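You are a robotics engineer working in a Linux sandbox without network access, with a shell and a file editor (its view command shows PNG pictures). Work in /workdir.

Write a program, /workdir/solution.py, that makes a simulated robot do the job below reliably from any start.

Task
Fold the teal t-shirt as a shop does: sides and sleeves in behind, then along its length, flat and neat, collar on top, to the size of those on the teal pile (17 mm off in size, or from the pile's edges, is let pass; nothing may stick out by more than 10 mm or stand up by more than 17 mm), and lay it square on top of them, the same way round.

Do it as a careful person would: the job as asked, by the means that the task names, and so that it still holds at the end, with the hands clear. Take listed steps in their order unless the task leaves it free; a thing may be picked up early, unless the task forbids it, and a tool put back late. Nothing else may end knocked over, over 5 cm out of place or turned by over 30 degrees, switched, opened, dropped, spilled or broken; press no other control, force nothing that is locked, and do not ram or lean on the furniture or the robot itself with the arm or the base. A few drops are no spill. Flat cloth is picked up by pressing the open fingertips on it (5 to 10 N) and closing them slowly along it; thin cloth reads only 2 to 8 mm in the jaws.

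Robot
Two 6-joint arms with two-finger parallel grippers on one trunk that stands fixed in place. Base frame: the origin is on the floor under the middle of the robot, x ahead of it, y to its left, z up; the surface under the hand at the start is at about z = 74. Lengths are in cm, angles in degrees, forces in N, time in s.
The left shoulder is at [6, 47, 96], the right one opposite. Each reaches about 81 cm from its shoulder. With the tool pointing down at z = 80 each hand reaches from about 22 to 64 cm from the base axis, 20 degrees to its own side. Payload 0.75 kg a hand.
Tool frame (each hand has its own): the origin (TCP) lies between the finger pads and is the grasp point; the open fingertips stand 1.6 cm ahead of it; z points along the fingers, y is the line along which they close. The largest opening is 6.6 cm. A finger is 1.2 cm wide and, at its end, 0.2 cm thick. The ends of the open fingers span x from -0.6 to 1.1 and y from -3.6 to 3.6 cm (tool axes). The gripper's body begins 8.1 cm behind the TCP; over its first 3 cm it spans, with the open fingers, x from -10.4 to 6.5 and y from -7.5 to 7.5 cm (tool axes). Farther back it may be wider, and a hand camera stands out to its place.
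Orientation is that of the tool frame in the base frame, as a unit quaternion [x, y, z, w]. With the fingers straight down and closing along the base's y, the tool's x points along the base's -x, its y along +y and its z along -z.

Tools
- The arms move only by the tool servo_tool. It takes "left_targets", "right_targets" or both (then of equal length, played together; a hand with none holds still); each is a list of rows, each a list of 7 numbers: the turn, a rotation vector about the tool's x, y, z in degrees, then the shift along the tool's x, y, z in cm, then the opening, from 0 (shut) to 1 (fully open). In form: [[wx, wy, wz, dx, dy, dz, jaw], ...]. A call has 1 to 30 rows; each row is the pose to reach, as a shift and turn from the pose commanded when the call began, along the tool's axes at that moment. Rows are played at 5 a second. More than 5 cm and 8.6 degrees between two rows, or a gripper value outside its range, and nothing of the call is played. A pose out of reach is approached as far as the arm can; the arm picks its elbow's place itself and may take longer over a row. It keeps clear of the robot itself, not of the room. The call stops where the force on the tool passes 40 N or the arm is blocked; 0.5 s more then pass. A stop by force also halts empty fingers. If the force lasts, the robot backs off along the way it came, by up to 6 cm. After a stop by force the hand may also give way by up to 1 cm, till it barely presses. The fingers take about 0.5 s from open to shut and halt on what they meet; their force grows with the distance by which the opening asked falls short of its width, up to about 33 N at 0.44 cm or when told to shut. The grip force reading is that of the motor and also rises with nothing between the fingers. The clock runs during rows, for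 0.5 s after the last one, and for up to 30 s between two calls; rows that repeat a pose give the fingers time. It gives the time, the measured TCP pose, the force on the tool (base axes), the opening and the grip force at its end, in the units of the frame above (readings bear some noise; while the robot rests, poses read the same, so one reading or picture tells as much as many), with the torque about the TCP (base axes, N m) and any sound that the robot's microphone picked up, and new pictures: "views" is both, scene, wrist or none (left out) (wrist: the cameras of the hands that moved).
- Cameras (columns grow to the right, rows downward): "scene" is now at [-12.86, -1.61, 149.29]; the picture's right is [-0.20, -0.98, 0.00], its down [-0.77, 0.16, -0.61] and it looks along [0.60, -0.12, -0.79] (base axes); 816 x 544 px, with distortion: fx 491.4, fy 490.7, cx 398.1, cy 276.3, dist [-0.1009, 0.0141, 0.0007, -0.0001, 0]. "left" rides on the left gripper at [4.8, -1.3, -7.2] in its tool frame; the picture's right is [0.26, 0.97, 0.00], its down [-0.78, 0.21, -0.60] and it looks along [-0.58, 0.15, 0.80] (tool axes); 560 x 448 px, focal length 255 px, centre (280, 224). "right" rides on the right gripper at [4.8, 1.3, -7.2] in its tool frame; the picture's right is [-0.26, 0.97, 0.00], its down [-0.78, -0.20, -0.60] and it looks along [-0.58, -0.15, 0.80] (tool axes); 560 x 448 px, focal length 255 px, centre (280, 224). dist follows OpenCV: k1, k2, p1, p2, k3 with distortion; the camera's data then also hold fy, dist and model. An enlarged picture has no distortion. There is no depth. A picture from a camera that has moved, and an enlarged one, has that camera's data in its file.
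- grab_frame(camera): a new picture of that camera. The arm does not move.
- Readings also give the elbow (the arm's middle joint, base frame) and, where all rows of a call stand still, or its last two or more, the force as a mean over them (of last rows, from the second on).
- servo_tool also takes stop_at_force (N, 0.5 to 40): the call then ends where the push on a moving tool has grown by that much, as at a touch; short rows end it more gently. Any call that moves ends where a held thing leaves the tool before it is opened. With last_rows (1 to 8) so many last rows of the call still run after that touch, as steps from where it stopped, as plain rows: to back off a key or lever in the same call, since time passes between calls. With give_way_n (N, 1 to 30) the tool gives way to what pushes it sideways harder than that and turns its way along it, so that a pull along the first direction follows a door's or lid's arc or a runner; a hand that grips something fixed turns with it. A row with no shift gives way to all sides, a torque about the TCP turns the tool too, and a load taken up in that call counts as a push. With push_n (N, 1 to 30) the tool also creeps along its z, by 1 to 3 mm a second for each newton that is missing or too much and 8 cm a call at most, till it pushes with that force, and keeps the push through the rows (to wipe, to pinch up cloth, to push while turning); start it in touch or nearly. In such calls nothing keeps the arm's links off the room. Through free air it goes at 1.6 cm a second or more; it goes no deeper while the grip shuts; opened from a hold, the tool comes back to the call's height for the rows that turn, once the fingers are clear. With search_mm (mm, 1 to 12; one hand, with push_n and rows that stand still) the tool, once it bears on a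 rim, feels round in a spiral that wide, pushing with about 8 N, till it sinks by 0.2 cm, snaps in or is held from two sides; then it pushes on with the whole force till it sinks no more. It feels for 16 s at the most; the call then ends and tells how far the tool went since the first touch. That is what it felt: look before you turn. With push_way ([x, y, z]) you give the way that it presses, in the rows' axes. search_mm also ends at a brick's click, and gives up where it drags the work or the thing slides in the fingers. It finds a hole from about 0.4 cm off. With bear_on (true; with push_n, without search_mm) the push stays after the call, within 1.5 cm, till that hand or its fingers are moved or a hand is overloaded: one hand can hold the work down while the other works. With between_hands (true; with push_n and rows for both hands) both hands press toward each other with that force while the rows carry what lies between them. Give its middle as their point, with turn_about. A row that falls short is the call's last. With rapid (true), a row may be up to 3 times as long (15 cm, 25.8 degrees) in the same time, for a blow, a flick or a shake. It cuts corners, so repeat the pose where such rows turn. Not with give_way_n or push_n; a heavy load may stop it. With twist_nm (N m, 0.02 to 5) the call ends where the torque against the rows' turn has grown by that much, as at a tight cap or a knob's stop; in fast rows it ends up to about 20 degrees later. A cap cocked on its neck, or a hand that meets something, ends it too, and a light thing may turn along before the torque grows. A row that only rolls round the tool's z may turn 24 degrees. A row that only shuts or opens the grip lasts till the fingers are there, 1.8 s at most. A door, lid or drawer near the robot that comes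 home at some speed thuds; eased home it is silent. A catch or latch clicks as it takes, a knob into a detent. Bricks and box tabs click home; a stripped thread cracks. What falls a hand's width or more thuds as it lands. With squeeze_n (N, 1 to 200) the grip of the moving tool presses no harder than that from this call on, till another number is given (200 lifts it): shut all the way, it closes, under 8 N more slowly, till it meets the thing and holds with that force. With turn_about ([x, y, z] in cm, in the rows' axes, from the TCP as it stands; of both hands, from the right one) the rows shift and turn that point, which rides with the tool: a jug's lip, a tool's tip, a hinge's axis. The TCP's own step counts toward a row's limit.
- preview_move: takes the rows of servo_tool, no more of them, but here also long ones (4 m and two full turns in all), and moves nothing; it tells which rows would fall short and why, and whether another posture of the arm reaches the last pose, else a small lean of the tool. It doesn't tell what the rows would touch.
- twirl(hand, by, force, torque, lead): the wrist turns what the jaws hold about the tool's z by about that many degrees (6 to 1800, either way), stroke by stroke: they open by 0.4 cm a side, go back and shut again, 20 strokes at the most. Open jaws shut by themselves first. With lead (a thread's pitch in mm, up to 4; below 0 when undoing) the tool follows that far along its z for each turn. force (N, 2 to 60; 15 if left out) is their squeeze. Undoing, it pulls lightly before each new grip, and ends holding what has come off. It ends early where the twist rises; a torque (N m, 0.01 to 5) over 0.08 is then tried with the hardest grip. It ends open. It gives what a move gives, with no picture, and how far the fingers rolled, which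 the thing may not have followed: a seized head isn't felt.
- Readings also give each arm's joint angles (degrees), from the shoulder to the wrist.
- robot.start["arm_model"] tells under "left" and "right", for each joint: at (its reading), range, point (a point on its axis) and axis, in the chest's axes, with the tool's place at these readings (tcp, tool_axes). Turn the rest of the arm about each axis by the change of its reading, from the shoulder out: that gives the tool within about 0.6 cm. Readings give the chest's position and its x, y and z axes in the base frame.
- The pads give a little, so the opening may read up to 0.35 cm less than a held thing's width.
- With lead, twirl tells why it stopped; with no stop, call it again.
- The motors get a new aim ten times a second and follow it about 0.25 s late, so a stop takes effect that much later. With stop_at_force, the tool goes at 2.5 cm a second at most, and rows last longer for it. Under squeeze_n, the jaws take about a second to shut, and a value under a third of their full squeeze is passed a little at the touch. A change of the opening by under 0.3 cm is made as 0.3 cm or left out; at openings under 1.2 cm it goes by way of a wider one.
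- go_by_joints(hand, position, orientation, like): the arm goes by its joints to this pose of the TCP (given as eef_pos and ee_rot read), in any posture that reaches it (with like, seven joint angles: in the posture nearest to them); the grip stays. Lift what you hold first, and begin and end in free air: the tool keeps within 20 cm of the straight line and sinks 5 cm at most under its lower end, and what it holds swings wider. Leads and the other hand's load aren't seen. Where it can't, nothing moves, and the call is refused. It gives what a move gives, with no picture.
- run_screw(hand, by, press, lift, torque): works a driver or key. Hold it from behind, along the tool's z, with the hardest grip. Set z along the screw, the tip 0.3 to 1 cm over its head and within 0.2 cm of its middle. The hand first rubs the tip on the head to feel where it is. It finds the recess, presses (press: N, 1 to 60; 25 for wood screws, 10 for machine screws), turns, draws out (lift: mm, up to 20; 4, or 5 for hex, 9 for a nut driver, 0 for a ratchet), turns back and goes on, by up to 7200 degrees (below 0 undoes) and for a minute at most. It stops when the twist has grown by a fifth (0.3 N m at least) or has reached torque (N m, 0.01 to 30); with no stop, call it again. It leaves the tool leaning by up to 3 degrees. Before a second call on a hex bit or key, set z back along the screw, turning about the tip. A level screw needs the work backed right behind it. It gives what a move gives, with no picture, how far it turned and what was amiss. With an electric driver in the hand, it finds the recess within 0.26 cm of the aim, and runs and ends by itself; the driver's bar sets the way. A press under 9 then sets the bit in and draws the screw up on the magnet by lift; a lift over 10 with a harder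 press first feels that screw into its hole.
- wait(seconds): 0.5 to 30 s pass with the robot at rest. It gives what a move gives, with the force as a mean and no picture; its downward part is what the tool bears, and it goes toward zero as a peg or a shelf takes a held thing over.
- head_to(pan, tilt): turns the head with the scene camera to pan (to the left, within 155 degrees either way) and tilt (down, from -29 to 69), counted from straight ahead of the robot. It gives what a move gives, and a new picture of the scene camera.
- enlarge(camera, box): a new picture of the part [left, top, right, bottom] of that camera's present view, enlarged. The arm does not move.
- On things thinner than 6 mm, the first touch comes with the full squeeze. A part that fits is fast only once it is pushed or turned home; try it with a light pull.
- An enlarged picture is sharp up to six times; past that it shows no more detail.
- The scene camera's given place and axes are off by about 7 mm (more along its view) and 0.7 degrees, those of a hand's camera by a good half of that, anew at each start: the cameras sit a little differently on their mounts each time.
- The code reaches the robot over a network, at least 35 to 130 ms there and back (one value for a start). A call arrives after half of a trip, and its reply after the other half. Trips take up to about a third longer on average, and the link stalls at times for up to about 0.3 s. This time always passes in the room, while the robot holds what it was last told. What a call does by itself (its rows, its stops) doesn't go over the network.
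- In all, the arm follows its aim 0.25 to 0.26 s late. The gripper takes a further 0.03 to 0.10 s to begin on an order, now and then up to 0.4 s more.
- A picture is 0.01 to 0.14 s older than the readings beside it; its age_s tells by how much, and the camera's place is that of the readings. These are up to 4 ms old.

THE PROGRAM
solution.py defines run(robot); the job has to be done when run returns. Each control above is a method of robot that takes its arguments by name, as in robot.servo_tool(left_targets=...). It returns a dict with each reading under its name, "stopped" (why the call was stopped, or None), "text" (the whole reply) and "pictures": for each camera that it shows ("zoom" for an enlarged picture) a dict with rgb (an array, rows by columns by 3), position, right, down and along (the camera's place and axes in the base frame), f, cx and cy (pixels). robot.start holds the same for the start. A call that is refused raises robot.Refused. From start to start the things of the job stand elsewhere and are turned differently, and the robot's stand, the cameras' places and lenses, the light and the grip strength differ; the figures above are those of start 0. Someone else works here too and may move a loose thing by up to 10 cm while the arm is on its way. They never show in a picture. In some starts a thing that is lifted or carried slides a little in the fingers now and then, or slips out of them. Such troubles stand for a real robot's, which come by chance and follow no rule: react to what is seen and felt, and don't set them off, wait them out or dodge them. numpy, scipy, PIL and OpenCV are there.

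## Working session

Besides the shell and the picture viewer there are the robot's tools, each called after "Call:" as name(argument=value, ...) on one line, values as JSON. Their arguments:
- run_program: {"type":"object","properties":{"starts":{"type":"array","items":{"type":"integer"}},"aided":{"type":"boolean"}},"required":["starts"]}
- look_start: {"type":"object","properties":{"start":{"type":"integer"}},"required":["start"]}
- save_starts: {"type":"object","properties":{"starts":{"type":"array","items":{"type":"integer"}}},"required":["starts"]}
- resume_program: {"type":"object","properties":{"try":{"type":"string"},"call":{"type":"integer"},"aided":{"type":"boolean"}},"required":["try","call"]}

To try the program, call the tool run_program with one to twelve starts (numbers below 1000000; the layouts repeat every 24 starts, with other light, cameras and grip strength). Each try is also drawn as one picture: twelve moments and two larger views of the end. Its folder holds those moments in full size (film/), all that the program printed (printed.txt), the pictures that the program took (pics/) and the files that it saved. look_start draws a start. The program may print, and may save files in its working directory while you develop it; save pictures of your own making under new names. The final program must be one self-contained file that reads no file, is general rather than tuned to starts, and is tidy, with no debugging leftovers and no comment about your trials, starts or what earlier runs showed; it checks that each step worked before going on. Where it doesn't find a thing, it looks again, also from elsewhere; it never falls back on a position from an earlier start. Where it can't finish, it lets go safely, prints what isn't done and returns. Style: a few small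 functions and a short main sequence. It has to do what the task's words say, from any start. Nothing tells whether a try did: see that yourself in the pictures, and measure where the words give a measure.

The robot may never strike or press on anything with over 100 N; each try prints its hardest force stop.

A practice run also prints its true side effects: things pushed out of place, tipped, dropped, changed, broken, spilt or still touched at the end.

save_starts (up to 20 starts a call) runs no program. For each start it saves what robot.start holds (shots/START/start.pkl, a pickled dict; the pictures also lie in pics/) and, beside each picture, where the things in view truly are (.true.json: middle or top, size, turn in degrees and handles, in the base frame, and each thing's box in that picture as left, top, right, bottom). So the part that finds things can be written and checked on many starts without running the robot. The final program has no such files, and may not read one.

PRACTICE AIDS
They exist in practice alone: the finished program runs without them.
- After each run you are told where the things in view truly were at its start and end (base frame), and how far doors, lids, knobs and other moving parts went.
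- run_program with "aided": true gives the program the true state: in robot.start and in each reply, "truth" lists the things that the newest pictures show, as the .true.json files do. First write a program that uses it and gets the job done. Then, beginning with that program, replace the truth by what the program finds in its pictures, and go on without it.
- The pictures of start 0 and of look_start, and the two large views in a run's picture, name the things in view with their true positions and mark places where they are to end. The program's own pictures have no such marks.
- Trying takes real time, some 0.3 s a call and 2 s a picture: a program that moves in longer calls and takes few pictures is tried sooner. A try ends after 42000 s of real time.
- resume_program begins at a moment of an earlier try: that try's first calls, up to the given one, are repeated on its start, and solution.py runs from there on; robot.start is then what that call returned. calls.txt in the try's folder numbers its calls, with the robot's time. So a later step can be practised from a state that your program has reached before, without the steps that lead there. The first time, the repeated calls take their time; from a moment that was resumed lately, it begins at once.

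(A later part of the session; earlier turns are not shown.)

```bash
cd /workdir; wc -l dev/main.py solution.py; diff dev/main.py dev/main_049.py && echo same; cat dev/build.py | head -80
```

```text
  1192 dev/main.py
  1154 solution.py
  2346 total
same
import sys,re
s=open('/workdir/dev/main.py').read()
if sys.argv[1:]==['final']:
    out=[l for l in s.split('\n') if not l.strip().startswith(('log(','dump(')) and not l.endswith('# dev')]
    s='\n'.join(out).replace(' or overdue(scene)','').replace(' or V["lenient"]','')
else:
    a=open('/workdir/dev/aids.txt').read().replace('exec(VARIANTS)',open('/workdir/dev/variants.txt').read())
    s=s.replace('class Trouble(',a+'\n\nclass Trouble(',1)
open('/workdir/solution.py','w').write(s); compile(s,'s','exec')
```

```bash
cd /workdir; grep -n "^def \|^class \|^    def \|^[A-Z_]* = " dev/main.py
```

```text
10:TABLE = 74.0
11:SHOULDER = {"left": np.array([6.0, 47.0, 96.0]), "right": np.array([6.0, -47.0, 96.0])}
12:PARK = {"left": (24, 64, 112), "right": (24, -64, 112)}
15:UP = np.array([0.0, 0.0, 1.0])
16:SIDE = {"left": 1, "right": -1}
19:class Trouble(Exception):
23:def need(fine, otherwise):
30:def norm(v):
34:def unit(v):
38:def way(degrees):
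42:def angle(v):
46:def wrap(degrees, period=360):
50:def at(xy, height):
54:def turn(axis, degrees):
58:def tool(yaw, lean=0.0):
63:def bearing(hand, p):
67:def within_reach(hand, tip, R):
79:def leg(hand, start, goal):
85:    def pose(t):
91:def give(hand, place, force):
98:def tilted(R, toward, degrees):
103:def upright(hand, xy, yaw, toward, lean):
110:def pinch_pose(hand, xy, out, tilt=0.0, facing=None, least=0):
130:class Arms:
133:    def __init__(self, robot):
139:    def pose(self, hand):
143:    def place(self, hand):
146:    def yaw(self, hand):
150:    def apart(self):
153:    def opening(self, hand):
156:    def holds(self, hand, least=0.03):
159:    def sample(self, paths, step):
173:    def move(self, paths, step=4.4, **options):
195:    def shifted(self, hand, by, jaw=None):
199:    def settle(self, *hands):
203:    def park(self, *hands):
219:    def press(self, poses, force):
233:    def pinch(self, spots, force, opening=4.6, floor=0.0):
243:    def gather(self, spots, force, opening=4.8, tilt=0.0, floor=0.0, facing=None, leans=None):
256:    def raise_grip(self, places):
259:    def carry(self, paths, step=4.4):
263:    def release(self, *hands, toward=None, stroke=3.0):
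273:def project(picture, points):
283:def corrected(picture, error):
289:def teal(rgb):
294:def to_table(pixels):
298:def to_map(xy):
302:FINGER = np.array([(0, 3.35, 0), (0, 3.45, 0)] + [(x, y, -5) for x in (-2.7, 0.9) for y in (3.35, 5.7)])
305:def find_fingers(picture, middle, R):
320:class Eye:
323:    def __init__(self, robot):
327:    def turn_to(self, pan):
331:    def picture(self, points):
339:    def views(self):
348:    def raised(self, outline, height):
353:    def sight(self, arms, hand, xy):
363:    def calibrate(self, arms):
386:def outlines(mask, least=60):
393:def area(outline):
397:def filled(outline, grow=0.0):
406:def squareness(outline):
410:def pieces(mask):
427:HALF = np.array([(0, -1.0), (2.8, -0.7), (5, 0), (6, -1.1), (14, -3.7), (20, -7.2), (25.2, -10.6), (19.8, -19.3),
432:def along(half, step=0.5):
449:class Frame:
452:    def __init__(self, origin, heading):
456:    def __call__(self, *place):
459:    def local(self, xy):
463:def edge_distance(outline):
470:def refit(outline, frame, points, normals):
474:    def gaps(frame):
488:def match(outline, part, guess, shift, spin):
504:def neckline(view, frame):
516:def rim(local, across):
521:def rectangle(outline, heading=None):
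527:    def notch(frame):
533:class FlatShirt:
536:    def __init__(self, view, outline):
549:def breadth(local, side, rows):
554:class Strip:
557:    def __init__(self, outline, heading):
574:    def collar_end(self):
584:class Scene:
587:    def __init__(self, robot, arms):
600:    def spot_pile(self, mask, guess, square):
612:    def find_pile(self, guess):
620:    def spot_shirt(self):
634:    def look(self, height=0.3):
639:    def look_at_both(self):
649:    def take(self, grip, spots, deeper=1.0, **options):
661:    def take_end(self, hand, score):
676:def slide(arms, start, goal):
687:    def frame(t):
691:    def waypoint(t, lag):
706:def slide_pile(scene, goal, cm, degrees):
719:PUSHES = np.array([(hand, face, ahead, curve) for hand in (-1, 1) for face in (0, 90, 180, 270)
724:def pushed(middle, heading, push, t, back=0.0):
736:def possible(middle, heading):
749:def plan_push(pile, goal):
755:    def cost(middle, heading):
773:def pushing_pose(hand, xy, toward, facing):
785:def push_pile(arms, pile, push):
802:def push_pile_home(scene):
821:def let_go(arms):
831:def drag(arms, start, end):
840:def lay(arms, top, end, span, heights, shake=True):
849:    def pose(hand, t, z):
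860:def draw_out(scene):
866:def take_tail(scene):
871:def far_corner(outline, toward):
877:def hem_corner(outline, guess):
886:def take_sleeve(scene):
902:def take_other_end(scene):
912:def lay_slantwise(scene):
922:def turn_over(scene, yoke, hem=None):
932:def spread(scene):
948:def fold_over(arms, goals, toward, lean, floor):
961:def fold_first_side(scene, shirt):
972:def second_fold(shirt):
981:def take_second_side(arms, shirt):
991:def fold_second_side(scene, shirt):
1007:def fold_sides(scene):
1026:OVERHANG = 36.4
1029:def line_up(scene, strip):
1054:def take_edges(scene, frame, spots, leans, floor, least=0.09):
1070:def draw_hem_onto_pile(scene, strip):
1077:    def paths(*stops):
1093:def side_hold(out, side, pitch, roll):
1098:def fold_collar_over(scene, strip):
1114:    def pose(h, ahead, height, inset, pitch, lean, roll):
1119:    def path(h):
1132:def pat_flat(scene):
1143:def check_result(scene):
1157:def fold_shirt(scene):
1178:def run(robot):
```

```bash
cd /workdir; cmp solution.py dev/final_049.py && echo identical
```

```text
identical
```

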